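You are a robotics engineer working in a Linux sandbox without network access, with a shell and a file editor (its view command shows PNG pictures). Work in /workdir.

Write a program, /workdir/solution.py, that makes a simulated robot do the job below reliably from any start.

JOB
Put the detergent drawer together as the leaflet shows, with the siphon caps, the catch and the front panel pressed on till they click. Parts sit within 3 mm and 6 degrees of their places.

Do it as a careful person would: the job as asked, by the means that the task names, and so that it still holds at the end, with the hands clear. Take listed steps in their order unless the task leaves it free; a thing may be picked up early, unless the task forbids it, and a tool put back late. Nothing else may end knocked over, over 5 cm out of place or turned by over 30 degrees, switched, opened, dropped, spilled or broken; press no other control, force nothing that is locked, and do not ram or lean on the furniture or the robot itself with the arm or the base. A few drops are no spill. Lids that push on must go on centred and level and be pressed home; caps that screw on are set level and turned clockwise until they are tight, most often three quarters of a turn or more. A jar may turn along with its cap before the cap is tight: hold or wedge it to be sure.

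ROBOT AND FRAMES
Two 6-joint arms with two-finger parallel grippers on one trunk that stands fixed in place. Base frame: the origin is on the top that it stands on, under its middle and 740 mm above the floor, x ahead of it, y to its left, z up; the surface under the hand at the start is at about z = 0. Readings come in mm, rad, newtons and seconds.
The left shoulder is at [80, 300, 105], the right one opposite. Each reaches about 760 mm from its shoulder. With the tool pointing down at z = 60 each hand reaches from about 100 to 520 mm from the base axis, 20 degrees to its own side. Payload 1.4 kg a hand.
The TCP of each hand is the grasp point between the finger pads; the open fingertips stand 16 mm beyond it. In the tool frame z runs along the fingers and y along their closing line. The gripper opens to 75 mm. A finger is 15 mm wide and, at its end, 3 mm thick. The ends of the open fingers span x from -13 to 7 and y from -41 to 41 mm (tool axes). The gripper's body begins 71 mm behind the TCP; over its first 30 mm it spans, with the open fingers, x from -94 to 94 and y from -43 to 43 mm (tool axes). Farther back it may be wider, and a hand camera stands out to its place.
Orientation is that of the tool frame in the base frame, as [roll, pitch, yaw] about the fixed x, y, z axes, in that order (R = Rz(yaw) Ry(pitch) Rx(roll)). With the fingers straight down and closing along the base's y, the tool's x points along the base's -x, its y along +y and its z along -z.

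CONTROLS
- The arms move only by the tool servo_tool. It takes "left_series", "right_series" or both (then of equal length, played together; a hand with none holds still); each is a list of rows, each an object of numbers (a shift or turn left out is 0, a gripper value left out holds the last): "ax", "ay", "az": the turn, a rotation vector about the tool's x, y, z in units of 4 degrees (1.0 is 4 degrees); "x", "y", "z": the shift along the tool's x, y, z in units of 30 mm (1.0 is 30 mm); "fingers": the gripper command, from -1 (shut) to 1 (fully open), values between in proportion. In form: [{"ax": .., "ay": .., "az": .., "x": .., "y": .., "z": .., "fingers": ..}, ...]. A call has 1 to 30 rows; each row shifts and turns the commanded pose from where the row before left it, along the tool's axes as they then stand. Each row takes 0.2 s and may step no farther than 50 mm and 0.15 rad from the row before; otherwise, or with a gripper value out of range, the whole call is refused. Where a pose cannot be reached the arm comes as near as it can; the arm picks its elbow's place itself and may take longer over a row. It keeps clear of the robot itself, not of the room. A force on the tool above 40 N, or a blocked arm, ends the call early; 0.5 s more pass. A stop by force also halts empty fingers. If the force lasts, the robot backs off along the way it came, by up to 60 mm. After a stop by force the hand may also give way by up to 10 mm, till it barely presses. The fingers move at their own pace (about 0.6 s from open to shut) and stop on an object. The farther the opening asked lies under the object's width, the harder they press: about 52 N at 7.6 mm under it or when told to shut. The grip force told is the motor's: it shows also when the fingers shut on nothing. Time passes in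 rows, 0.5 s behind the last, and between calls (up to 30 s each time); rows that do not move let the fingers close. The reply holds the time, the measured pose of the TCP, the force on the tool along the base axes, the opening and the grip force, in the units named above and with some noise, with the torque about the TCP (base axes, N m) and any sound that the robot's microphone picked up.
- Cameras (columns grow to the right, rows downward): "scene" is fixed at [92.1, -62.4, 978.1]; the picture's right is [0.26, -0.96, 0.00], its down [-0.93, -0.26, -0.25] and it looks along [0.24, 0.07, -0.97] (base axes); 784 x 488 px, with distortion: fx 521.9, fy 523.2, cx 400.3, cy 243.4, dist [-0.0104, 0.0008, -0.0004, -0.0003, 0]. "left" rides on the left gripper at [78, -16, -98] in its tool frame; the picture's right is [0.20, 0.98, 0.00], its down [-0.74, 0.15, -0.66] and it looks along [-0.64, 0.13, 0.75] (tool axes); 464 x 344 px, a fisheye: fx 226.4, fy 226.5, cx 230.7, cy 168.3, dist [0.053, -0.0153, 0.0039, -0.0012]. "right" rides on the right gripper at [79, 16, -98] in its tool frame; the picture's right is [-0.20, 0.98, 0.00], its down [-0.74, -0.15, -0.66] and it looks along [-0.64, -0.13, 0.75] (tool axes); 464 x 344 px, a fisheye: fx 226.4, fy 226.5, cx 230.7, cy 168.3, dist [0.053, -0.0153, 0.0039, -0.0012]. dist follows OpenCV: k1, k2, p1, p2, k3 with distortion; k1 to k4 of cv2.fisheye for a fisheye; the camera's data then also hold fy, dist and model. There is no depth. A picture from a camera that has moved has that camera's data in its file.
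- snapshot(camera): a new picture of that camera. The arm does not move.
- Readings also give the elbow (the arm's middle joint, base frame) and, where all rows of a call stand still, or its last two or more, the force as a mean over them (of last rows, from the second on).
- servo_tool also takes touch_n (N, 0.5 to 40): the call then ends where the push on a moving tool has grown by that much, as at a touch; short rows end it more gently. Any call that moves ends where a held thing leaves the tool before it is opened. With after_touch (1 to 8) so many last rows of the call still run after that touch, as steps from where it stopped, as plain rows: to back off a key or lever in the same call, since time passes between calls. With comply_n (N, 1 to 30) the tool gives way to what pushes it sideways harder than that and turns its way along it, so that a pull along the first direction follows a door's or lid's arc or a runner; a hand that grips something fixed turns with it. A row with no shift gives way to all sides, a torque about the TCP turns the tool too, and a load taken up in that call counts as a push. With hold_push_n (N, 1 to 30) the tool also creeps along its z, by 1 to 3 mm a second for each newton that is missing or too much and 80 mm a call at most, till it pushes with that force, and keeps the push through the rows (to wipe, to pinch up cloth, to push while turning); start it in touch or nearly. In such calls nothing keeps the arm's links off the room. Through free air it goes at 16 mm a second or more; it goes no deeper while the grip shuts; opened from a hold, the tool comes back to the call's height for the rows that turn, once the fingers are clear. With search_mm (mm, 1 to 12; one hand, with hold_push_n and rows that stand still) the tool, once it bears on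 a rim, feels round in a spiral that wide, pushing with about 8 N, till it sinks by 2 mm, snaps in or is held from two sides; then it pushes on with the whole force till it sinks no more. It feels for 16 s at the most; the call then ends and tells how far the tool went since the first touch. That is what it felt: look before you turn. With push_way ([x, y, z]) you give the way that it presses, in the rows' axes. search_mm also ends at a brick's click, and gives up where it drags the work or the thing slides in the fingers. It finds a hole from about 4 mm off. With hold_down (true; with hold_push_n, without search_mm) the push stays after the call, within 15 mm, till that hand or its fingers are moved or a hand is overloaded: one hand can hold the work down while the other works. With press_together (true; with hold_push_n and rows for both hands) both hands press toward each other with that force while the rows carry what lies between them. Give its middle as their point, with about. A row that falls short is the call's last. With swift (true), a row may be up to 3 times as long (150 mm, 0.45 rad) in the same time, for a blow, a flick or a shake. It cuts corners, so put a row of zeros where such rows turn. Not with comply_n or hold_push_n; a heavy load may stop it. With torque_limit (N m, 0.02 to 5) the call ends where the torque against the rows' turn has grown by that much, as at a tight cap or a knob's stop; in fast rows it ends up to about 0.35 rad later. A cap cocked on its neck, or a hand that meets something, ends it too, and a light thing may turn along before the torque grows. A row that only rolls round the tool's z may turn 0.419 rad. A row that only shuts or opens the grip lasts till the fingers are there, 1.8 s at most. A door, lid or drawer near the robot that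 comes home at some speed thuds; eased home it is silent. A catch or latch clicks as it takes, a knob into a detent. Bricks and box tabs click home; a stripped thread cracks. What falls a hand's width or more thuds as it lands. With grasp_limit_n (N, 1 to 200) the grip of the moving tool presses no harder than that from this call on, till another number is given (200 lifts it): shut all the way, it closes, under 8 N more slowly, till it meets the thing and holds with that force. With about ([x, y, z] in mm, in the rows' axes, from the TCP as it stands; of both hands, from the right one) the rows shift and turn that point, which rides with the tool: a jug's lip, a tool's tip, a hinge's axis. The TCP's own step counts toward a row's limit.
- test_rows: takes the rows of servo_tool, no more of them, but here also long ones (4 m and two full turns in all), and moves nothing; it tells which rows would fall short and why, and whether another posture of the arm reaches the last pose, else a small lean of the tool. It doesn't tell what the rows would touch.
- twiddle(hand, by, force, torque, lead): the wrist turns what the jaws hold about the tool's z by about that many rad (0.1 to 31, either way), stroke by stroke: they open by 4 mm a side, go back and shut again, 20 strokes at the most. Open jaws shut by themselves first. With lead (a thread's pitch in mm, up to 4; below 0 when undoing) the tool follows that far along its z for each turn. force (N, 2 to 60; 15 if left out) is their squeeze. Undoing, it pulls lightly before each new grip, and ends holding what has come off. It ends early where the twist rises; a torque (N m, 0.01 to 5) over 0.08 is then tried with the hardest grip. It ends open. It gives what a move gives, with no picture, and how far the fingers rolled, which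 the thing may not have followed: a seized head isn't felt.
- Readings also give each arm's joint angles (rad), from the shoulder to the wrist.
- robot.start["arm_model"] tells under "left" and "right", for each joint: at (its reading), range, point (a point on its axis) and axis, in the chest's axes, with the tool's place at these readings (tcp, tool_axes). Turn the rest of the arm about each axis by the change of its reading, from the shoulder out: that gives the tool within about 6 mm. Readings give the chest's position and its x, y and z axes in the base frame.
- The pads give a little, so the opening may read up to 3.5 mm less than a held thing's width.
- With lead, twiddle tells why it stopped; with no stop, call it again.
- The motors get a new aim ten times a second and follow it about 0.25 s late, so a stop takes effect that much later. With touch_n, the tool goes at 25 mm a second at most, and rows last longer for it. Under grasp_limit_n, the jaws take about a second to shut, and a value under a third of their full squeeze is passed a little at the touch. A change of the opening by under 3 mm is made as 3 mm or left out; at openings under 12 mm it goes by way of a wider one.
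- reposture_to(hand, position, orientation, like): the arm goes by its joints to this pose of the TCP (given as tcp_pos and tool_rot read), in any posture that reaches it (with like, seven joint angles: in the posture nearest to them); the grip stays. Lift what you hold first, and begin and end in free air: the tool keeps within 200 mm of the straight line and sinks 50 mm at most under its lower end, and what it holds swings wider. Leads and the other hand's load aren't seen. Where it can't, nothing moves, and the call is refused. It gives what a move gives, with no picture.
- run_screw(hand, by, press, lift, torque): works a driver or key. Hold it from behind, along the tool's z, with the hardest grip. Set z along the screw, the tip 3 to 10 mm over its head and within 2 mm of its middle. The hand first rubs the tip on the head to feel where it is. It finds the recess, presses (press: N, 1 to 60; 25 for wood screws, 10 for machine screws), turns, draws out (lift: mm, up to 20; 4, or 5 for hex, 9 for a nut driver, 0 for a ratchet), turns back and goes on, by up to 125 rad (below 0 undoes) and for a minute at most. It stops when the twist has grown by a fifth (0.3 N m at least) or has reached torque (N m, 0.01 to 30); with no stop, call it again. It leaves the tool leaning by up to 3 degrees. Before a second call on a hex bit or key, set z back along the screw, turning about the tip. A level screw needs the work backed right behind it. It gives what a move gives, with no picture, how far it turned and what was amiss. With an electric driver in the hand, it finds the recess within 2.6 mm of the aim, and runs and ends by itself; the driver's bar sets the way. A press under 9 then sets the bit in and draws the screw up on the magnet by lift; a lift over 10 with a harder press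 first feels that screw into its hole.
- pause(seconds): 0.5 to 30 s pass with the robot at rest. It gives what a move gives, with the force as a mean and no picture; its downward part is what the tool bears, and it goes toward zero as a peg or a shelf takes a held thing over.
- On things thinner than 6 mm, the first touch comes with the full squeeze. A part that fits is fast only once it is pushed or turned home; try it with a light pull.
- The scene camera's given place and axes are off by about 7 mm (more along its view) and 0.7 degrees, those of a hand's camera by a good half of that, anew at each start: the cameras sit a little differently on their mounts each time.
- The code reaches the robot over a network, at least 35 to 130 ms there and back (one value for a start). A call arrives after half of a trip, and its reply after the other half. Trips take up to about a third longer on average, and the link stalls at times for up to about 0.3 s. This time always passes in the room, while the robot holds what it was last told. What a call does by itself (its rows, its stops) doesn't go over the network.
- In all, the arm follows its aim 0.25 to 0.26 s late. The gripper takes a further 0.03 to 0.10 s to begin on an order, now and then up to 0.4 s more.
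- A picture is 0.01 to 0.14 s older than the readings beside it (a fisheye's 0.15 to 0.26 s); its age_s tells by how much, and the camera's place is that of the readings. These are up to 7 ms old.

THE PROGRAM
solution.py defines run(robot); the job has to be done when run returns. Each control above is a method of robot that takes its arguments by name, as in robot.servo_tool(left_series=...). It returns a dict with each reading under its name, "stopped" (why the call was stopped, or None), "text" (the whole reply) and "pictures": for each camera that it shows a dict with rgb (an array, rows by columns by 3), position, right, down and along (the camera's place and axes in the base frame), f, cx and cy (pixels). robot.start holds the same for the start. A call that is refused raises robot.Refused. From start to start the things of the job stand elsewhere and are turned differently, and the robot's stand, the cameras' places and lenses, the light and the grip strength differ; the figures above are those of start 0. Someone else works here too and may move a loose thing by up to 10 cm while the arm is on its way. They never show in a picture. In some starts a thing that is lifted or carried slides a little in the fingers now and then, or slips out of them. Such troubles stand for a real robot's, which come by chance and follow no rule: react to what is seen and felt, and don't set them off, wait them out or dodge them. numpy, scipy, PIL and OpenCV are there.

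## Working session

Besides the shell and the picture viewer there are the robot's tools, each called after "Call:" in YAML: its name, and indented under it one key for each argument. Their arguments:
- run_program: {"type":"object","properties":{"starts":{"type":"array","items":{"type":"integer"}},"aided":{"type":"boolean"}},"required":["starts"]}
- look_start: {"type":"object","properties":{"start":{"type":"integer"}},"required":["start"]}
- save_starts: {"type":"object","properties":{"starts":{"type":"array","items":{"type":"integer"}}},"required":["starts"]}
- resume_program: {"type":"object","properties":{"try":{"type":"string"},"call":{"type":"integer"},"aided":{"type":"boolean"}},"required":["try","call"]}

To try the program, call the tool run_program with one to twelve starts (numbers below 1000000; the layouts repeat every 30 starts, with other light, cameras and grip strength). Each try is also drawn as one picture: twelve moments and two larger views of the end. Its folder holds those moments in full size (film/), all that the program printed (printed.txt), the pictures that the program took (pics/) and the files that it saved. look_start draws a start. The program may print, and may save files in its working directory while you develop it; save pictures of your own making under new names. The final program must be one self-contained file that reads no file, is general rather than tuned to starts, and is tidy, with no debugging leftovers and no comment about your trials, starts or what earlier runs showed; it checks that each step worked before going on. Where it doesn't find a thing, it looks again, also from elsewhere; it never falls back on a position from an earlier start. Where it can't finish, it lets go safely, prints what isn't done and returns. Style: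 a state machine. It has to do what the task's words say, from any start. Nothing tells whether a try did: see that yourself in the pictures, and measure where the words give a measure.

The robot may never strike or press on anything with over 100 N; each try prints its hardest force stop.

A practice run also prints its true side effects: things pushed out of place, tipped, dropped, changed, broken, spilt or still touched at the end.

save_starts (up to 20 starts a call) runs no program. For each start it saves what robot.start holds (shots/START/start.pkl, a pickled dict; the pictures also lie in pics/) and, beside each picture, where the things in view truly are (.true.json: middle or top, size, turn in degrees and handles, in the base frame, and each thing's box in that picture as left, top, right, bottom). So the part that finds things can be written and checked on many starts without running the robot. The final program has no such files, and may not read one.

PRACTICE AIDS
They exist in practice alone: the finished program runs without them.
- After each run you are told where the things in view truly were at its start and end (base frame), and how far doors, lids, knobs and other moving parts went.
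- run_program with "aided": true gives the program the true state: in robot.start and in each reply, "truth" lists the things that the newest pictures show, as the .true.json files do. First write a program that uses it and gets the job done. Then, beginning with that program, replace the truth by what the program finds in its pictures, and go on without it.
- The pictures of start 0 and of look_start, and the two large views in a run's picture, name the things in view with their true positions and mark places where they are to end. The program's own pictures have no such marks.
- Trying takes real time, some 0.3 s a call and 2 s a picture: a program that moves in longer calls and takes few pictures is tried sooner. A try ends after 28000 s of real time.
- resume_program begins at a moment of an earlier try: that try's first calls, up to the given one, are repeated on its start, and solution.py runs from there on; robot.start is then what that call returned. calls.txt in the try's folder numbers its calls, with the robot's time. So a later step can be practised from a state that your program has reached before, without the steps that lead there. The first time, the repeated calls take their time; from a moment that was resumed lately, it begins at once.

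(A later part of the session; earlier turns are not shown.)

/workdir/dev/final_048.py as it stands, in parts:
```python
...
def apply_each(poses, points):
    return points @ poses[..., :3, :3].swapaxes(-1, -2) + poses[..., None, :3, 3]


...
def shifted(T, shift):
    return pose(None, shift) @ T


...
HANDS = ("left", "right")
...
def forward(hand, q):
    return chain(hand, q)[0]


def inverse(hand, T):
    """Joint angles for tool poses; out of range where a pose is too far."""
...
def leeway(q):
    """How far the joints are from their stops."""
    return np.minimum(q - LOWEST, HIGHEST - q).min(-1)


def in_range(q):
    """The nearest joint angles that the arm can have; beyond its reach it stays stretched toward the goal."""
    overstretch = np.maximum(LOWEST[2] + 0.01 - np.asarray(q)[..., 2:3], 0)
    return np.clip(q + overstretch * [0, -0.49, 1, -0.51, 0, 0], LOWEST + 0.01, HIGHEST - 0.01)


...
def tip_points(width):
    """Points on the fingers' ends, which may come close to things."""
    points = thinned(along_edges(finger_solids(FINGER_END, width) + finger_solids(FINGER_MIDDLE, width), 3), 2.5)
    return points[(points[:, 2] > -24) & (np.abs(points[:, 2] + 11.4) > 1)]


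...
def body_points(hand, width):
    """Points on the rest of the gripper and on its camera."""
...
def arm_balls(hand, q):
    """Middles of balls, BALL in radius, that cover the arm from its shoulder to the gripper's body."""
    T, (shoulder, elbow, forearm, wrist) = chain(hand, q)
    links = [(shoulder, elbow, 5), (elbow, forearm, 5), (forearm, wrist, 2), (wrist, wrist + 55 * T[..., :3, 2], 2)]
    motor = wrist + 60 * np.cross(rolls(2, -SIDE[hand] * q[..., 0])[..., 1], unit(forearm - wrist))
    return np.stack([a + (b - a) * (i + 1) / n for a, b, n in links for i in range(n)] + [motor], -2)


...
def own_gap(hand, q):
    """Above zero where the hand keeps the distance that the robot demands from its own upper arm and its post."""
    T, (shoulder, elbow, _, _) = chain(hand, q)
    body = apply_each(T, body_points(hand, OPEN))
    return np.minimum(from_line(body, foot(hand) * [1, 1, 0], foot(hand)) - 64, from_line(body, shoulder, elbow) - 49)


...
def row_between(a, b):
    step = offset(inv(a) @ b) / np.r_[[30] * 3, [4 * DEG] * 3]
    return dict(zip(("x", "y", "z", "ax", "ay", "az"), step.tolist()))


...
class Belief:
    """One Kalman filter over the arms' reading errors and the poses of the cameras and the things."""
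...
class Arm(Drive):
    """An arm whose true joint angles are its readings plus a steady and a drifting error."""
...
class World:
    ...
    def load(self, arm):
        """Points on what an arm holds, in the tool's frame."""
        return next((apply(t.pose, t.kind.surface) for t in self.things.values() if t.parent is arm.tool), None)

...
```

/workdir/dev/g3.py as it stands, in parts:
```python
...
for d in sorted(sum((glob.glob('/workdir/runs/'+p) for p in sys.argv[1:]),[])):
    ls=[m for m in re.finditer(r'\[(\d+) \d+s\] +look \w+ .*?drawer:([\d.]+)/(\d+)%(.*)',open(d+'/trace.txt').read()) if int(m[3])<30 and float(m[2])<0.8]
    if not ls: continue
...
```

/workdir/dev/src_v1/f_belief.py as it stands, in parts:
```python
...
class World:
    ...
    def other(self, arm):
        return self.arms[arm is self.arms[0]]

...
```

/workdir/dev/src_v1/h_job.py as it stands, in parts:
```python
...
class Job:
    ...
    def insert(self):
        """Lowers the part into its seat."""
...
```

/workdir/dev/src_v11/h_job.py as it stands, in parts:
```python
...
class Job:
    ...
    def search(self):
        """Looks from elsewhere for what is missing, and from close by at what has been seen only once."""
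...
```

```bash
cd /workdir; n=$(grep -n "^class Room" solution.py | cut -d: -f1); sed -n "$((n-14)),$((n+150))p" solution.py; cat > solution.py <<'EOF'
def run(robot):
    s = robot.start
    print(s["text"][:1800])
    for name, row in dict(px={"x": 1}, mx={"x": -1}, py={"y": 1}, my={"y": -1}, pz={"z": 1}, mz={"z": -1}).items():
        print(name, robot.test_rows(right_series=[row])["text"][:260])
EOF
```

```text
            thing.confirmed = thing.confirmed and unmoved or kind is LEAFLET
        elif thing.known and kind not in (DRAWER, LEAFLET):
            thing.known = thing.confirmed and contrast(self.view, kind, thing.within(self.camera)[0], share, free, 3)[0] > 0.25

# ---------------------------------------------------------------- planning

TALLEST = 72.0
SWEEP, SWEEP_STROKE = 30.0, 60.0
FIXTURES = Shape([drum(0, 58, 40, 58), drum(0, 32, 900, 32)]
                 + [s for y in (-300, 300) for s in (box(10, 110, y - 50, y + 50, 0, 140), box(20, 100, y - 105, y + 105, 0, 12))], 500)
AROUND_LEAFLET = Shape([Solid([(x, y, z) for x in (-222, 222) for y, z in ((-8, 0), (136, 272), (150, 272), (200, 0))])], 500)
ANY_LEAFLET = Shape([Solid([(x, y, z) for y in (-560, 520) for x, z in ((440, 0), (580, 270), (820, 270), (820, 0))])], 500)


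class Room:
    """Height map of all that stands on the table, and the place that the other arm takes."""

    CORNER, SIZE = np.array([-260, -920]), np.array([1200, 1840])

    def __init__(self, world, without=None):
        self.world, self.maps = world, {}
        self.heights = np.zeros(self.SIZE, np.uint16)
        shapes = [(FIXTURES, np.eye(4))] + [(ANY_LEAFLET, np.eye(4))] * (not world.things["leaflet"].known)
        shapes += [(AROUND_LEAFLET if t.kind is LEAFLET else t.kind.shape, t.world()) for t in world.known(without) if not t.held()]
        for shape, T in shapes:
            for solid in shape.solids:
                self.add(solid, T)

    def add(self, solid, T):
        corners = apply(T, solid.corners)[:, :2] - self.CORNER
        low, high = (np.clip(c, 0, self.SIZE).astype(int) for c in (corners.min(0) - 1, corners.max(0) + 2))
        x, y = (np.arange(low[k], high[k], dtype=np.float32) + self.CORNER[k] + 0.5 for k in range(2))
        top, bottom = np.full((len(x), len(y)), 999, np.float32), np.full((len(x), len(y)), -99, np.float32)
        for a, b, c, d in (solid.planes @ inv(T)).astype(np.float32):
            level = (0.3 - d - a * x[:, None] - b * y) / (c if abs(c) > 1e-4 else 1e-4)
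            top, bottom = (np.minimum(top, level), bottom) if c > -1e-4 else (top, np.maximum(bottom, level))
        patch = self.heights[low[0]:high[0], low[1]:high[1]]
        patch[:] = np.maximum(patch, np.where(top > bottom, top, 0).clip(0, 999))

    def gap(self, points, radius, floor=0):
        """For each set of points, its least height above all that is within the radius."""
        cell = 1 if radius < 8 else 4
        if radius not in self.maps:
            heights = self.heights if cell == 1 else cv2.dilate(self.heights, np.ones((4, 4), np.uint8), anchor=(0, 0))[::4, ::4]
            size = 2 * (radius // cell) + 1
            self.maps[radius] = cv2.dilate(heights, cv2.getStructuringElement(cv2.MORPH_ELLIPSE, (size, size)))
        index = np.clip((points[..., :2] - self.CORNER) // cell, 0, self.SIZE // cell - 1).astype(int)
        return (points[..., 2] - np.maximum(self.maps[radius][index[..., 0], index[..., 1]], floor)).min(-1)

    def near_gap(self, arm, q, width, load=None):
        """Above zero where postures leave the few mm that slow and watched moves need."""
        T = arm.tool_at(q)
        gaps = [self.gap(apply_each(T, tip_points(width)), 2) - 1.8, self.gap(apply_each(T, body_points(arm.hand, width)), 8) - 6,
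                self.gap(arm_balls(arm.hand, q + arm.error())[..., 3:, :], 48) - BALL - 4]
        return np.min(gaps + ([] if load is None else [self.gap(apply_each(T, load), 2) - 1]), axis=0)

    def far_gap(self, arm, q, width, load=None):
        """Above zero where postures leave room for brisk moves, even if loose things have been shifted."""
        points = np.vstack([tip_points(width)[::4], body_points(arm.hand, width)] + ([] if load is None else [load]))
        return np.minimum(self.gap(apply_each(arm.tool_at(q), points), 20, TALLEST) - 14,
                          self.gap(arm_balls(arm.hand, q + arm.error())[..., 3:, :], 60, TALLEST) - BALL - 14)

    def robot_gaps(self, arm, q, margin):
        """Above zero where postures keep the hand off its own arm, the wrist in front, and the arm off the other one."""
        hand, balls = self.cloud(arm, q)
        gaps = [np.linalg.norm(hand[:, ::3, None] - balls[:, None, :9], axis=-1).min((1, 2)) - BALL - 12, own_gap(arm.hand, q) + 2,
                ((chain(arm.hand, q)[1][3] - foot(arm.hand)) * rolls(2, -SIDE[arm.hand] * q[:, 0])[..., 0]).sum(1) - 50]
        for points, radius in zip(self.cloud(arm.other, arm.other.q[None]), (5, BALL)):
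            tree = cKDTree(points[0])
            gaps.append(np.minimum(tree.query(hand[:, ::3])[0].min(1), tree.query(balls)[0].min(1) - BALL) - radius - margin)
        return np.transpose(gaps)

    def cloud(self, arm, q):
        points = [tip_points(OPEN)[::12], body_points(arm.hand, OPEN)] + [p for p in [self.world.load(arm)] if p is not None]
        return apply_each(arm.tool_at(q), np.vstack(points)), arm_balls(arm.hand, q + arm.error())


@functools.lru_cache(None)
def grasps(kind):
    """The ways to grip a kind of thing: tool poses in its frame, widths, and what speaks against each."""
    pad = np.array([(x, 0, z) for x, z in grid(np.arange(-19.5, 6, 1.5), np.arange(-7.25, 16, 1.5)) if x > -19 + 0.85 * z])
    found = []
    for axis, width, points, handicap in kind.pinches:
        closing = np.eye(3)[axis]
        hand = np.vstack([tip_points(round(width + 2)), body_points("left", round(width + 2)), body_points("right", 0)[-30:]])
        for point, side, angle in grid(points, (1, -1) if len(kind.turns) == 1 else (1,), np.arange(0, 360, 7.5 if kind is GATE else 15)):
            along = about(closing, angle) @ (-EZ if axis < 2 else EX)
            R = np.array([np.cross(side * closing, along), side * closing, along]).T
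            G = pose(R, point - R @ PAD)
            touched = [pad[kind.shape.distance(apply(G, pad + s * (width / 2 - 1.2) * EY)) < 0] for s in (-1, 1)]
            area = min(len(t) for t in touched) * 1.5 ** 2
            gap = min(kind.shape.distance(apply(G, hand)).min(), gripper(round(width + 2)).distance(apply(inv(G), kind.shape.point)).min())
            if area > 25 and gap > 0.3:
                aside = np.linalg.norm((apply(G, np.vstack(touched).mean(0)) - kind.shape.middle)[:2] * (1 - closing[:2]))
                found.append((G, round(width), handicap + 80 / min(area, 250) + 0.05 * min(aside, 40)))
    return tuple(np.array(column) for column in zip(*found))


def catches(kind, grasp, opening, up, margin):
    """Whether the open hand would catch on a thing on its way straight up from a grasp, or down to it."""
    return gripper(int(opening)).hides(-1e4 * up @ grasp[:3, :3], apply(inv(grasp), kind.shape.point[::2]), margin).any()


class Station:
    """A place where an arm takes or leaves a thing, coming straight down by the stroke."""

    def __init__(self, arm, grasp, width, cost, place, stroke):
        self.arm, self.grasp, self.width, self.place, self.stroke, self.cost = arm, grasp, width, place, stroke, cost


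def station_costs(room, arm, tools, widths, strokes):
    """What speaks against each tool pose as the lower end of a stroke; endless if it can't be done."""
    cost = np.full(len(tools), np.inf)
    i = np.flatnonzero(tools[:, 2, 2] < -0.15)
    low = arm.joints_for(tools[i])
    high = arm.joints_for(tools[i] + np.multiply.outer(strokes[i], pose(None, EZ) - np.eye(4)))
    slack = np.minimum(leeway(low), leeway(high))
    reached = (slack > 0.04) & (np.abs(high - low).max(1) < 1)
    i, low, high, slack = i[reached], low[reached], high[reached], slack[reached]
    for width in np.unique(widths[i]):
        k = np.flatnonzero(widths[i] == width)
        k = k[room.near_gap(arm, low[k], width + 8) > 0]
        own = np.minimum(own_gap(arm.hand, low[k]), own_gap(arm.hand, high[k]))
        k, own = k[own > 0], own[own > 0]
        T = tools[i[k]]
        tips = [room.gap(apply_each(T, tip_points(w)), r) for w, r in ((width + 8, 2), (min(width + 14, OPEN), 4))]
        body = room.gap(apply_each(T, body_points(arm.hand, width + 8)), 16)
        view = T[:, 2, :3] @ arm.camera.pose[:3, 2]
        cost[i[k]] = (2 * (1 + T[:, 2, 2]) + (1 + view) + 25 * np.maximum(0.25 - slack[k], 0) ** 2 * 2 + 2 * np.maximum(0.9 - low[k, 2], 0)
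                      + 0.3 * np.clip(4.5 - tips[0], 0, 3) + 0.1 * np.clip(3 - tips[1], 0, 5) + 0.08 * np.clip(16 - body, 0, 10)
                      + 0.06 * np.maximum(20 - own, 0) + 3 * np.maximum(low[k, 2] - 2.4, 0)
                      + sum(weight * np.exp(-((low[k] - q) ** 2).sum(1) / 0.3 ** 2) for q, weight in arm.shunned))
    return cost


def over_turns(room, arm, kind, places, poses, widths, stroke=None):
    """For places and grasps: the least cost among the thing's turns, the pose that has it, and the strokes."""
    turned = np.asarray(places)[:, None] @ np.array(kind.turns)
    tools = turned[:, None] @ poses[None, :, None]
    top = apply_each(turned[:, 0], kind.shape.hull.corners)[..., 2].max(-1)[:, None, None]
    lowest = apply_each(tools, FINGER_END[:2])[..., 2].min(-1)
    lowest = np.minimum(lowest - top, room.gap(apply_each(tools, tip_points(30)[::16]), 12))
    strokes = np.maximum(9 - lowest, 20) if stroke is None else np.full(tools.shape[:3], stroke)
    costs = station_costs(room, arm, tools.reshape(-1, 4, 4), np.broadcast_to(widths[:, None], strokes.shape).ravel(), strokes.ravel())
    costs, ups = costs.reshape(strokes.shape), turned[..., 2, :3].round(2)
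    for up in np.unique(ups.reshape(-1, 3), axis=0):
        facing = (ups == up).all(-1)
        for k in np.flatnonzero((np.isfinite(costs) & facing[:, None]).any((0, 2))):
            if catches(kind, poses[k], widths[k] + 8, up, 1.5):
                costs[:, k][facing] += np.inf if catches(kind, poses[k], widths[k] + 8, up, 0.2) else 0.5
    best = costs.argmin(2)
    return costs.min(2), turned[np.arange(len(turned))[:, None], best], np.take_along_axis(strokes, best[..., None], 2)[..., 0]


def off_the_table(kind, rest):
    """Zero for the grasps that can be had when a thing rests on the table like this, else endless."""
    poses, widths, _ = grasps(kind)
    turned = rest @ np.array(kind.turns)
    tools = turned[None] @ poses[:, None]
    lowest = np.minimum(apply_each(tools, tip_points(8))[..., 2].min(-1) - 2, apply_each(tools, body_points("left", 8))[..., 2].min(-1) - 6)
    above = (lowest > 0) & (tools[..., 2, 2] < -0.3)
    free = [any(not catches(kind, G, width + 8, T[2, :3], 0.2) for T in turned[i]) for G, width, i in zip(poses, widths, above)]
    return np.where(free, 0, np.inf)
```

Call:
resume_program:
  try: "051_start350"
  call: 131

```text
start 350: the program ran to its end; ended at 263 s after 6 calls; force stops 0; side effects: none; picture: runs/052_start350/film.png
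truly, at the start (base frame, mm): detergent drawer middle [328.0, 93.0, 23.0], turned -66.0 degrees; softener cup middle [579.0, -204.0, 28.0], turned 14.0 degrees; bleach cup middle [523.0, 253.0, 28.0], turned 37.0 degrees; tablet basket middle [411.0, 438.0, 28.0], turned 103.0 degrees; liquid gate middle [398.0, -210.0, 37.0], turned -90.0 degrees; siphon cap middle [295.0, -172.0, 34.0], turned -119.0 degrees; siphon cap middle [343.0, -74.0, 34.0], turned -85.0 degrees; release catch middle [508.0, -14.0, 10.0], turned -152.0 degrees; drawer front panel middle [346.0, 279.0, 15.0], turned 3.0 degrees; detergent drawer leaflet middle [695.0, 182.0, 133.0], turned -96.0 degrees
truly, at the end (base frame, mm): detergent drawer middle [328.0, 96.0, 23.0], turned -66.0 degrees; softener cup middle [579.0, -204.0, 28.0], turned 14.0 degrees; bleach cup middle [523.0, 253.0, 28.0], turned 37.0 degrees; tablet basket middle [411.0, 438.0, 28.0], turned 103.0 degrees; liquid gate middle [398.0, -210.0, 37.0], turned -90.0 degrees; siphon cap middle [295.0, -172.0, 34.0], turned -119.0 degrees; siphon cap middle [343.0, -74.0, 34.0], turned -85.0 degrees; release catch middle [175.0, 203.0, 10.0], turned 31.0 degrees; drawer front panel middle [213.0, 45.0, 36.0], turned -66.0 degrees
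time_s: 262.2
left_tcp_pos: [279.1, 449.1, 383.5]
left_tool_rot: [3.14, 0.982, -2.539]
left_contact_force: [-0.6, -2.1, -5.2]
left_moment: [-0.1, 0.01, -0.03]
left_gripper_width: 0.0
left_finger_force: 41.3
left_joint angles: [-0.592, -0.332, 0.0, 1.237, 1.253, 1.581, 0.005]
left_elbow: [4.9, 262.9, 355.1]
right_tcp_pos: [144.5, 185.0, 244.2]
right_tool_rot: [2.83, 0.85, -2.829]
right_contact_force: [0.9, -5.5, -3.1]
right_moment: [-0.13, 0.02, 0.05]
right_gripper_width: 75.0
right_finger_force: 0.1
right_joint angles: [1.534, 0.412, 0.0, 1.028, 0.997, 2.175, 0.853]
right_elbow: [63.9, -174.0, 346.9]
right hand out of reach, approached as far as the arm can: row 27 (row 27: the arm would meet the other arm; short by 12.0 mm and 0.017 rad)
right joints allow a turn about the tool's z of: [1.047, 0.0]
chest position: [-0.1, -0.1, 105.3]
chest axes: [[1.0, 0.0, 0.0], [0.0, 1.0, 0.0], [0.0, 0.0, 1.0]]
px right hand would fall short: row 1 (row 1: the arm would meet the other arm; short by 30.0 mm and 0.0 rad; no clear posture reaches the last pose from here; it does with the tool turned by [-0.122, 0.227, 0.052] rad about the base axes)
mx every row is in reach
py right hand would fall short: row 1 (row 1: the arm would meet the other arm; short by 30.0 mm and 0.0 rad; no clear posture reaches the last pose from here; it does with the tool turned by [0.017, 0.192, 0.175] rad about the base axes)
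my every row is in reach
pz every row is in reach
mz every row is in reach
```

```bash
cd /workdir; cp dev/final_048.py solution.py; grep -n "robot_gaps" src/*.py | cut -c1-200; grep -n "^def ladder" -A95 src/g_*.py | cut -d- -f2- | cut -c1-170; grep -n "^def arm_balls" -A12 src/*.py | cut -c1-190;  grep -n "^def own_gap" -B3 -A16 src/*.py | cut -c1-190; grep -n "^BALL\|^ASIDE\|^OVER_\|^MOST_" src/*.py
```

```text
src/g_plan.py:59:    def robot_gaps(self, arm, q, margin):
src/g_plan.py:286:    cramped = np.minimum(room.robot_gaps(arm, start[None], 40) - 4, 0)
src/g_plan.py:292:        return (gaps > 0).all() and (room.robot_gaps(arm, q, 40 * (not close.all())) > cramped).all()
src/g_plan.py:324:    i = i[(room.robot_gaps(arm, q[i], 60) > 0).all(1)][:30]
269:def ladder(room, arm, T, width):
    """Postures that lead up from a tool pose, straight as far as the arm can, until there is room for brisk moves."""
    steps, straight = [arm.joints_for(T)], True
    for height in (4, *range(12, 150, 12)):
        q = arm.joints_for(shifted(T, height * EZ))
        straight = straight and leeway(q) > 0.04
        steps.append(q if straight else raised(steps[-1], 0.03))
        if room.far_gap(arm, steps[-1], width, room.world.load(arm)) > 0:
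            break
    return steps


def route(room, arm, goal, width, rng):
    """Joint angles that lead from the arm's posture to the goal, or None."""
    load, start = room.world.load(arm), arm.q
    ends = arm.tool_at(np.array([start, goal]))[:, :3, 3]
    allowed = min(room.near_gap(arm, np.array([start, goal]), width, load).min() - 1, 0)
    cramped = np.minimum(room.robot_gaps(arm, start[None], 40) - 4, 0)

    def free(a, b):
        q = np.linspace(a, b, int(np.abs(b - a) @ [25, 25, 20, 14, 10, 7]) + 3)[1:]
        close = np.linalg.norm(arm.tool_at(q)[:, None, :2, 3] - ends[:, :2], axis=2).min(1) < 35
        gaps = np.where(close, room.near_gap(arm, q, width, load) - allowed, room.far_gap(arm, q, width, load))
        return (gaps > 0).all() and (room.robot_gaps(arm, q, 40 * (not close.all())) > cramped).all()

    lifts = [[raised(end, a) for a in (0, 0.1, 0.2, 0.35, 0.55) if leeway(raised(end, a)) > 0.02] for end in (start, goal)]
    ups, downs = ([q for q in lifted if free(end, q)] or [end] for lifted, end in zip(lifts, (start, goal)))
    for a, b in sorted(grid(ups, downs), key=lambda pair: -pair[0][1] - pair[1][1]):
        if free(a, b):
            return [a, b, goal]
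    a, b = ups[-1], downs[-1]
    for i in range(60):
        share = rng.uniform(0.2, 1, 6) * [0, 1, 1, 1, 1, 0.5]
        first, second = (np.clip(q + share * (PARKED - q) + rng.normal(size=6) * i / 200, LOWEST + 0.1, HIGHEST - 0.1) for q in (a, b))
        if free(a, first) and free(first, second) and free(second, b):
            return [a, first, second, b, goal]
    return None


def viewpoints(room, arm, points, distances, rng, judge):
    """Postures from which an arm's camera sees these points, the best first; judge rates the ways of looking."""
    count, target = 5000, points.mean(0)
    rays = unit(rng.normal(size=(count, 3)))
    rays[:, 2] = -np.abs(rays[:, 2])
    distance = rng.uniform(*distances, count)
    across = unit(np.cross(rays, rng.normal(size=(count, 3))))
    aside = Rotation.from_euler("xy", np.c_[rng.uniform(-26, -16, count), rng.uniform(-22, 22, count)], degrees=True)
    cameras = np.tile(np.eye(4), (count, 1, 1))
    cameras[:, :3, :3] = np.stack([across, np.cross(rays, across), rays], -1) @ aside.as_matrix()
    cameras[:, :3, 3] = target - rays * distance[:, None]
    q = arm.joints_for(cameras @ inv(arm.camera.pose))
    costs = judge(rays) + distance / 200 + 0.1 * np.abs(q - arm.q).max(1)
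    i = np.flatnonzero(leeway(q) > 0.15)
    i = i[room.far_gap(arm, q[i], OPEN) > 0]
    i = i[np.argsort(costs[i])]
    i = i[(room.robot_gaps(arm, q[i], 60) > 0).all(1)][:30]
    screens = arm.other.screens(3) + [(t.kind.shape, t.world(), -0.3) for t in room.world.known()]
    for k in i:
        hidden = np.any([shape.hides(apply(inv(T), cameras[k, :3, 3]), apply(inv(T), points), margin)
                         for shape, T, margin in screens], axis=0)
        costs[k] += 5 * hidden.mean()
    return [(costs[k], q[k]) for k in i[np.argsort(costs[i])][:4]]


src/b_arm.py:141:def arm_balls(hand, q):
src/b_arm.py-142-    """Middles of balls, BALL in radius, that cover the arm from its shoulder to the gripper's body."""
src/b_arm.py-143-    T, (shoulder, elbow, forearm, wrist) = chain(hand, q)
src/b_arm.py-144-    links = [(shoulder, elbow, 5), (elbow, forearm, 5), (forearm, wrist, 2), (wrist, wrist + 55 * T[..., :3, 2], 2)]
src/b_arm.py-145-    motor = wrist + 60 * np.cross(rolls(2, -SIDE[hand] * q[..., 0])[..., 1], unit(forearm - wrist))
src/b_arm.py-146-    return np.stack([a + (b - a) * (i + 1) / n for a, b, n in links for i in range(n)] + [motor], -2)
src/b_arm.py-147-
src/b_arm.py-148-
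src/b_arm.py-149-def from_line(points, a, b):
src/b_arm.py-150-    """For each set of points, its least distance from the line between two others."""
src/b_arm.py-151-    a, along = a[..., None, :], (b - a)[..., None, :]
src/b_arm.py-152-    share = np.clip(((points - a) * along).sum(-1) / (along * along).sum(-1), 0, 1)
src/b_arm.py-153-    return np.linalg.norm(points - a - share[..., None] * along, axis=-1).min(-1)
src/b_arm.py-153-    return np.linalg.norm(points - a - share[..., None] * along, axis=-1).min(-1)
src/b_arm.py-154-
src/b_arm.py-155-
src/b_arm.py:156:def own_gap(hand, q):
src/b_arm.py-157-    """Above zero where the hand keeps the distance that the robot demands from its own upper arm and its post."""
src/b_arm.py-158-    T, (shoulder, elbow, _, _) = chain(hand, q)
src/b_arm.py-159-    body = apply_each(T, body_points(hand, OPEN))
src/b_arm.py-160-    return np.minimum(from_line(body, foot(hand) * [1, 1, 0], foot(hand)) - 64, from_line(body, shoulder, elbow) - 49)
src/b_arm.py-161-
src/b_arm.py-162-
src/b_arm.py:11:BALL = 42.0
src/h_job.py:20:OVER_OWN_SIDE = np.array([-0.70, -0.25, 1.95, 1.2, 0.7, 1.8])
src/h_job.py:21:OVER_MIDDLE = np.array([0.63, 0, 1.4, 1.3, 1.32, 1.45])
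src/h_job.py:22:ASIDE = PARKED - 0.6 * np.eye(6)[0]
src/h_job.py:27:MOST_PLANS, MOST_TAPS, MOST_PUSHES, MOST_HALTS = 20, 12, len(PRESS_WITH_TIPS), 30
```

```bash
cd /workdir; grep -hE "would meet|out of reach" runs/*/trace.txt | sed -E 's/.*\(row [0-9]+: ([^;]*);.*/\1/' | cut -c1-80 | sort | uniq -c | sort -rn | head; echo; grep -E "would meet|out of reach" runs/0[2-4]*/trace.txt | sed -E 's/runs\///; s/\/trace.txt//; s/ F \[.*\(row/ (row/' | cut -c1-170 | tail -30
```

```text
(no output)
```

```bash
cd /workdir; cp dev/final_048.py solution.py; cat >> solution.py <<'EOF'

def run(robot):
    import pickle
    b = Belief(); arms = [Arm(robot, h, b) for h in HANDS]; L, R = arms
    rng = np.random.default_rng(1); out = []
    T0 = forward("right", R.q)
    back = shifted(T0, np.array([40, -70, 0.]))
    for k in range(260):
        q = in_range(R.q + rng.normal(size=6) * [0.15, 0.3, 0.4, 0.5, 0.5, 0.9] + [0.08, 0, 0, 0, 0, 0])
        start = in_range(q - np.array([0.6, 0, 0, 0, 0, 0]))
        if leeway(q) < 0.05 or own_gap("right", q) < 5 or forward("right", q)[2, 3] < 20: continue
        end = in_range(q + np.array([0.25, 0, 0, 0, 0, 0]))
        qs = np.vstack([np.linspace(inverse("right", back), start, 5), np.linspace(start, end, 25)[1:]])
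        Ts = np.concatenate([T0[None], forward("right", qs)])
        try: text = robot.test_rows(right_series=[row_between(a, c) for a, c in zip(Ts, Ts[1:])])["text"]
        except robot.Refused as e: text = "refused " + str(e)
        out.append((qs, text))
    pickle.dump((L.q, R.q, out), open("guard.pkl", "wb"))
    print(len(out), out[0][1][:300])
EOF
```

```text
(no output)
```

Call:
resume_program:
  try: "051_start350"
  call: 131

```text
start 350: the program ran to its end; ended at 273 s after 158 calls; force stops 0; side effects: none; picture: runs/053_start350/film.png
truly, at the start (base frame, mm): detergent drawer middle [328.0, 93.0, 23.0], turned -66.0 degrees; softener cup middle [579.0, -204.0, 28.0], turned 14.0 degrees; bleach cup middle [523.0, 253.0, 28.0], turned 37.0 degrees; tablet basket middle [411.0, 438.0, 28.0], turned 103.0 degrees; liquid gate middle [398.0, -210.0, 37.0], turned -90.0 degrees; siphon cap middle [295.0, -172.0, 34.0], turned -119.0 degrees; siphon cap middle [343.0, -74.0, 34.0], turned -85.0 degrees; release catch middle [508.0, -14.0, 10.0], turned -152.0 degrees; drawer front panel middle [346.0, 279.0, 15.0], turned 3.0 degrees; detergent drawer leaflet middle [695.0, 182.0, 133.0], turned -96.0 degrees
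truly, at the end (base frame, mm): detergent drawer middle [328.0, 96.0, 23.0], turned -66.0 degrees; softener cup middle [579.0, -204.0, 28.0], turned 14.0 degrees; bleach cup middle [523.0, 253.0, 28.0], turned 37.0 degrees; tablet basket middle [411.0, 438.0, 28.0], turned 103.0 degrees; liquid gate middle [398.0, -210.0, 37.0], turned -90.0 degrees; siphon cap middle [295.0, -172.0, 34.0], turned -119.0 degrees; siphon cap middle [343.0, -74.0, 34.0], turned -85.0 degrees; release catch middle [175.0, 203.0, 10.0], turned 31.0 degrees; drawer front panel middle [213.0, 45.0, 36.0], turned -66.0 degrees
158 right hand would fall short: row 17, 18, 19, 20, 21, 22, 23, 24, 25, 26, 27, 28, 29 (row 17: the arm would meet the other arm; short by 16.0 mm and 0.035 rad; no clear posture reaches the last pose from here)
```

```bash
cd /workdir; cp dev/final_048.py solution.py; cat > dev/guard2.py <<'EOF'
import sys,pickle,re,numpy as np
sys.path.insert(0,'/workdir'); import solution as S
from scipy.spatial import cKDTree
Lq,Rq,out=pickle.load(open('/workdir/runs/053_start350/guard.pkl','rb'))
def cloud(h,q):
    pts=np.vstack([S.tip_points(S.OPEN)[::12],S.body_points(h,S.OPEN)])
    return S.apply_each(S.forward(h,q),pts),S.arm_balls(h,q)
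lh,lb=cloud('left',Lq[None])
def gaps(q):
    hand,balls=cloud('right',q); res=[]
    for p,r in((lh,5),(lb,S.BALL)):
        t=cKDTree(p[0]); res+= [t.query(hand[:,::3])[0].min(1)-r,t.query(balls)[0].min(1)-S.BALL-r]
    return np.transpose(res)
np.set_printoptions(suppress=True,precision=0,linewidth=150)
print('stuck',gaps(Rq[None]),'tcp',S.forward('right',Rq)[:3,3])
rows=[];other={}
for qs,text in out:
    m=re.search(r'\(row (\d+): ([^;]*); short by ([\d.]+)',text)
    if not m: other[text[:30]]=other.get(text[:30],0)+1; continue
    k=int(m.group(1))-1
    if 'other arm' not in m.group(2) or k<6: other[m.group(2)+str(k<6)]=other.get(m.group(2)+str(k<6),0)+1; continue
    step=np.linalg.norm(S.forward('right',qs[k])[:3,3]-S.forward('right',qs[k-1])[:3,3])
    q=qs[k]+(qs[k-1]-qs[k])*min(float(m.group(3))/step,1)
    g=gaps(q[None])[0]; rows.append([g.min(),g.argmin(),*S.forward('right',q)[:3,3]])
rows=np.array(rows); print(other,len(rows)); print(np.percentile(rows[:,0],[0,10,50,90,100])); print(rows[np.argsort(-rows[:,0])[:8]])
EOF
python3 dev/guard2.py; grep -n "def plan" -A62 src/h_job.py | cut -d- -f2- | cut -c1-170 | head -75; grep -n "def reach" -A14 src/h_job.py | cut -d- -f2-;  grep -n "def start_over" -A16 src/h_job.py | cut -d- -f2-
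```

```text
stuck [[125. 163.  50.  52.]] tcp [144. 185. 244.]
{'every row is in reach': 40, "the arm would meet the robot's bodyFalse": 29} 89
[-23.  -1.  21.  56.  97.]
[[ 97.   2.  65. 154. 415.]
 [ 78.   2.  59. 137. 389.]
 [ 75.   2. 104. 174. 414.]
 [ 72.   2.  73. 173. 396.]
 [ 67.   2.  97. 131. 296.]
 [ 67.   2. 151. 124. 344.]
 [ 62.   2.  49. 178. 455.]
 [ 60.   3. 174. 114. 246.]]
252:    def plan(self):
        """Chooses the arm and the grip, and whether the part has to be set down for a new grip."""
        part = self.part
        if part.known and not part.oriented:
            return self.find_ribs if part.kind is CATCH else self.find_front
        self.plans += 1 if part.known else 3
        if self.plans > MOST_PLANS:
            return self.give_up
        if not part.known:
            return self.search
        for self.spare in (0,) if self.step.clicks else (0, SPARE):
            home = shifted(self.step.home, self.spare * EZ)
            plan = plan_move(self.world, part, self.host.world() @ home, self.host.kind.shape.high[2] - home[2, 3] + 12, self.rng)
            if plan:
                break
        else:
            return self.inspect if part.parent or self.plans % 2 else self.sweep
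        self.take, self.leave, self.final = plan
        self.arm, self.grasp, self.width = self.take.arm, self.take.grasp, self.take.width
        self.seat, self.helper = shifted(inv(self.host.world()) @ self.leave.place, -self.spare * EZ), None
        self.taps = self.pushes = 0
        part.turn_over(inv(part.world()) @ self.take.place)
        return self.reach

    def inspect(self):
        """Has a closer look at the part and at what stands round it."""
        self.look_closely(self.part)
        return self.plan

    def sweep(self):
        """Rakes a part that is too hemmed in for a grip out into the open."""
        world, part = self.world, self.part
        plan = plan_sweep(world, part, self.rng)
        if plan is None:
            return self.inspect
        self.arm, self.grasp, way = plan
        goal = self.tool_at_part
        if self.go_over(goal(), 0):
            self.descend(shifted(goal(), (SWEEP_STROKE + 6) * EZ), 0)
            if self.come_down(goal, SWEEP_STROKE, [part], 2) and self.sink(goal(), 0, 5) < 5:
                self.glide(goal(), shifted(goal(), way - 2 * EZ), 4)
                part.lay(shifted(part.world(), SWEEP * unit(way)), 8, 15, part.perched())
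                part.handled = True
            self.rise(self.arm)
        return self.inspect

    def find_ribs(self):
        """Finds out which end of the catch has the ribs."""
        world, part = self.world, self.part
        middle = pose(None, part.kind.shape.middle)
        ways = [middle @ pose(about(EX, angle)) @ inv(middle) for angle in (0, 90, 180, 270)]
        scores, rays_used = np.zeros(4), np.zeros((1, 3))
        for _ in range(4):
            T = part.world()
            lying, along = abs(T[2, 0]) > 0.9, T[:3, 1] if abs(T[2, 1]) < 0.7 else T[:3, 2]
            arm = self.view(world.arms, apply(T, part.kind.surface), (150, 240), lambda rays: (rays @ rays_used.T > 0.985).sum(1)
                            + (5 * rays[:, 2] if lying else 4 * np.abs(rays[:, 2] + 0.65) - 2 * np.abs(rays @ along)))
            world.look(arm, [part])
            if not part.known:
                return self.plan
            if apart(part.kind, T, part.world()) > 12:
                scores[:] = 0
            if arm and world.seen(part):
343:    def reach(self):
        """Goes over the part and makes sure that it is still there."""
        world, part = self.world, self.part
        before = part.world()
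        if not self.go_over(before @ self.grasp, OPEN):
            self.shun(before @ self.grasp)
            return self.plan
        world.look(self.arm, self.around(part.middle()))
        if not world.seen(part):
            self.shun(before @ self.grasp, 0.7)
            return self.inspect
        return self.straddle if part.oriented and apart(part.kind, before, part.world()) < 12 else self.plan

    def straddle(self):
        """Comes down with a finger on either side of the part."""
504:    def start_over(self):
        """Lifts the part clear for another try at its seat, or at another place on the table."""
        if not self.holds():
            return self.lose
        self.taps += 1
        self.world.drawer.unsettle(2, 1)
        self.part.unsettle(1, 2)
        self.rise(self.arm)
        return self.carry if self.final and self.taps < MOST_TAPS else self.put_away

    def lower(self):
        """Slides the part down its seat."""
        tool = self.arm.tool.world()
        height = self.sink(shifted(tool, -self.height_over(self.tool_at_place()) * EZ), self.spare or -3, 3)
        if not self.holds() or height > self.spare + min(12, self.step.entry / 3):
            self.taps += 2
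            return self.start_over
```

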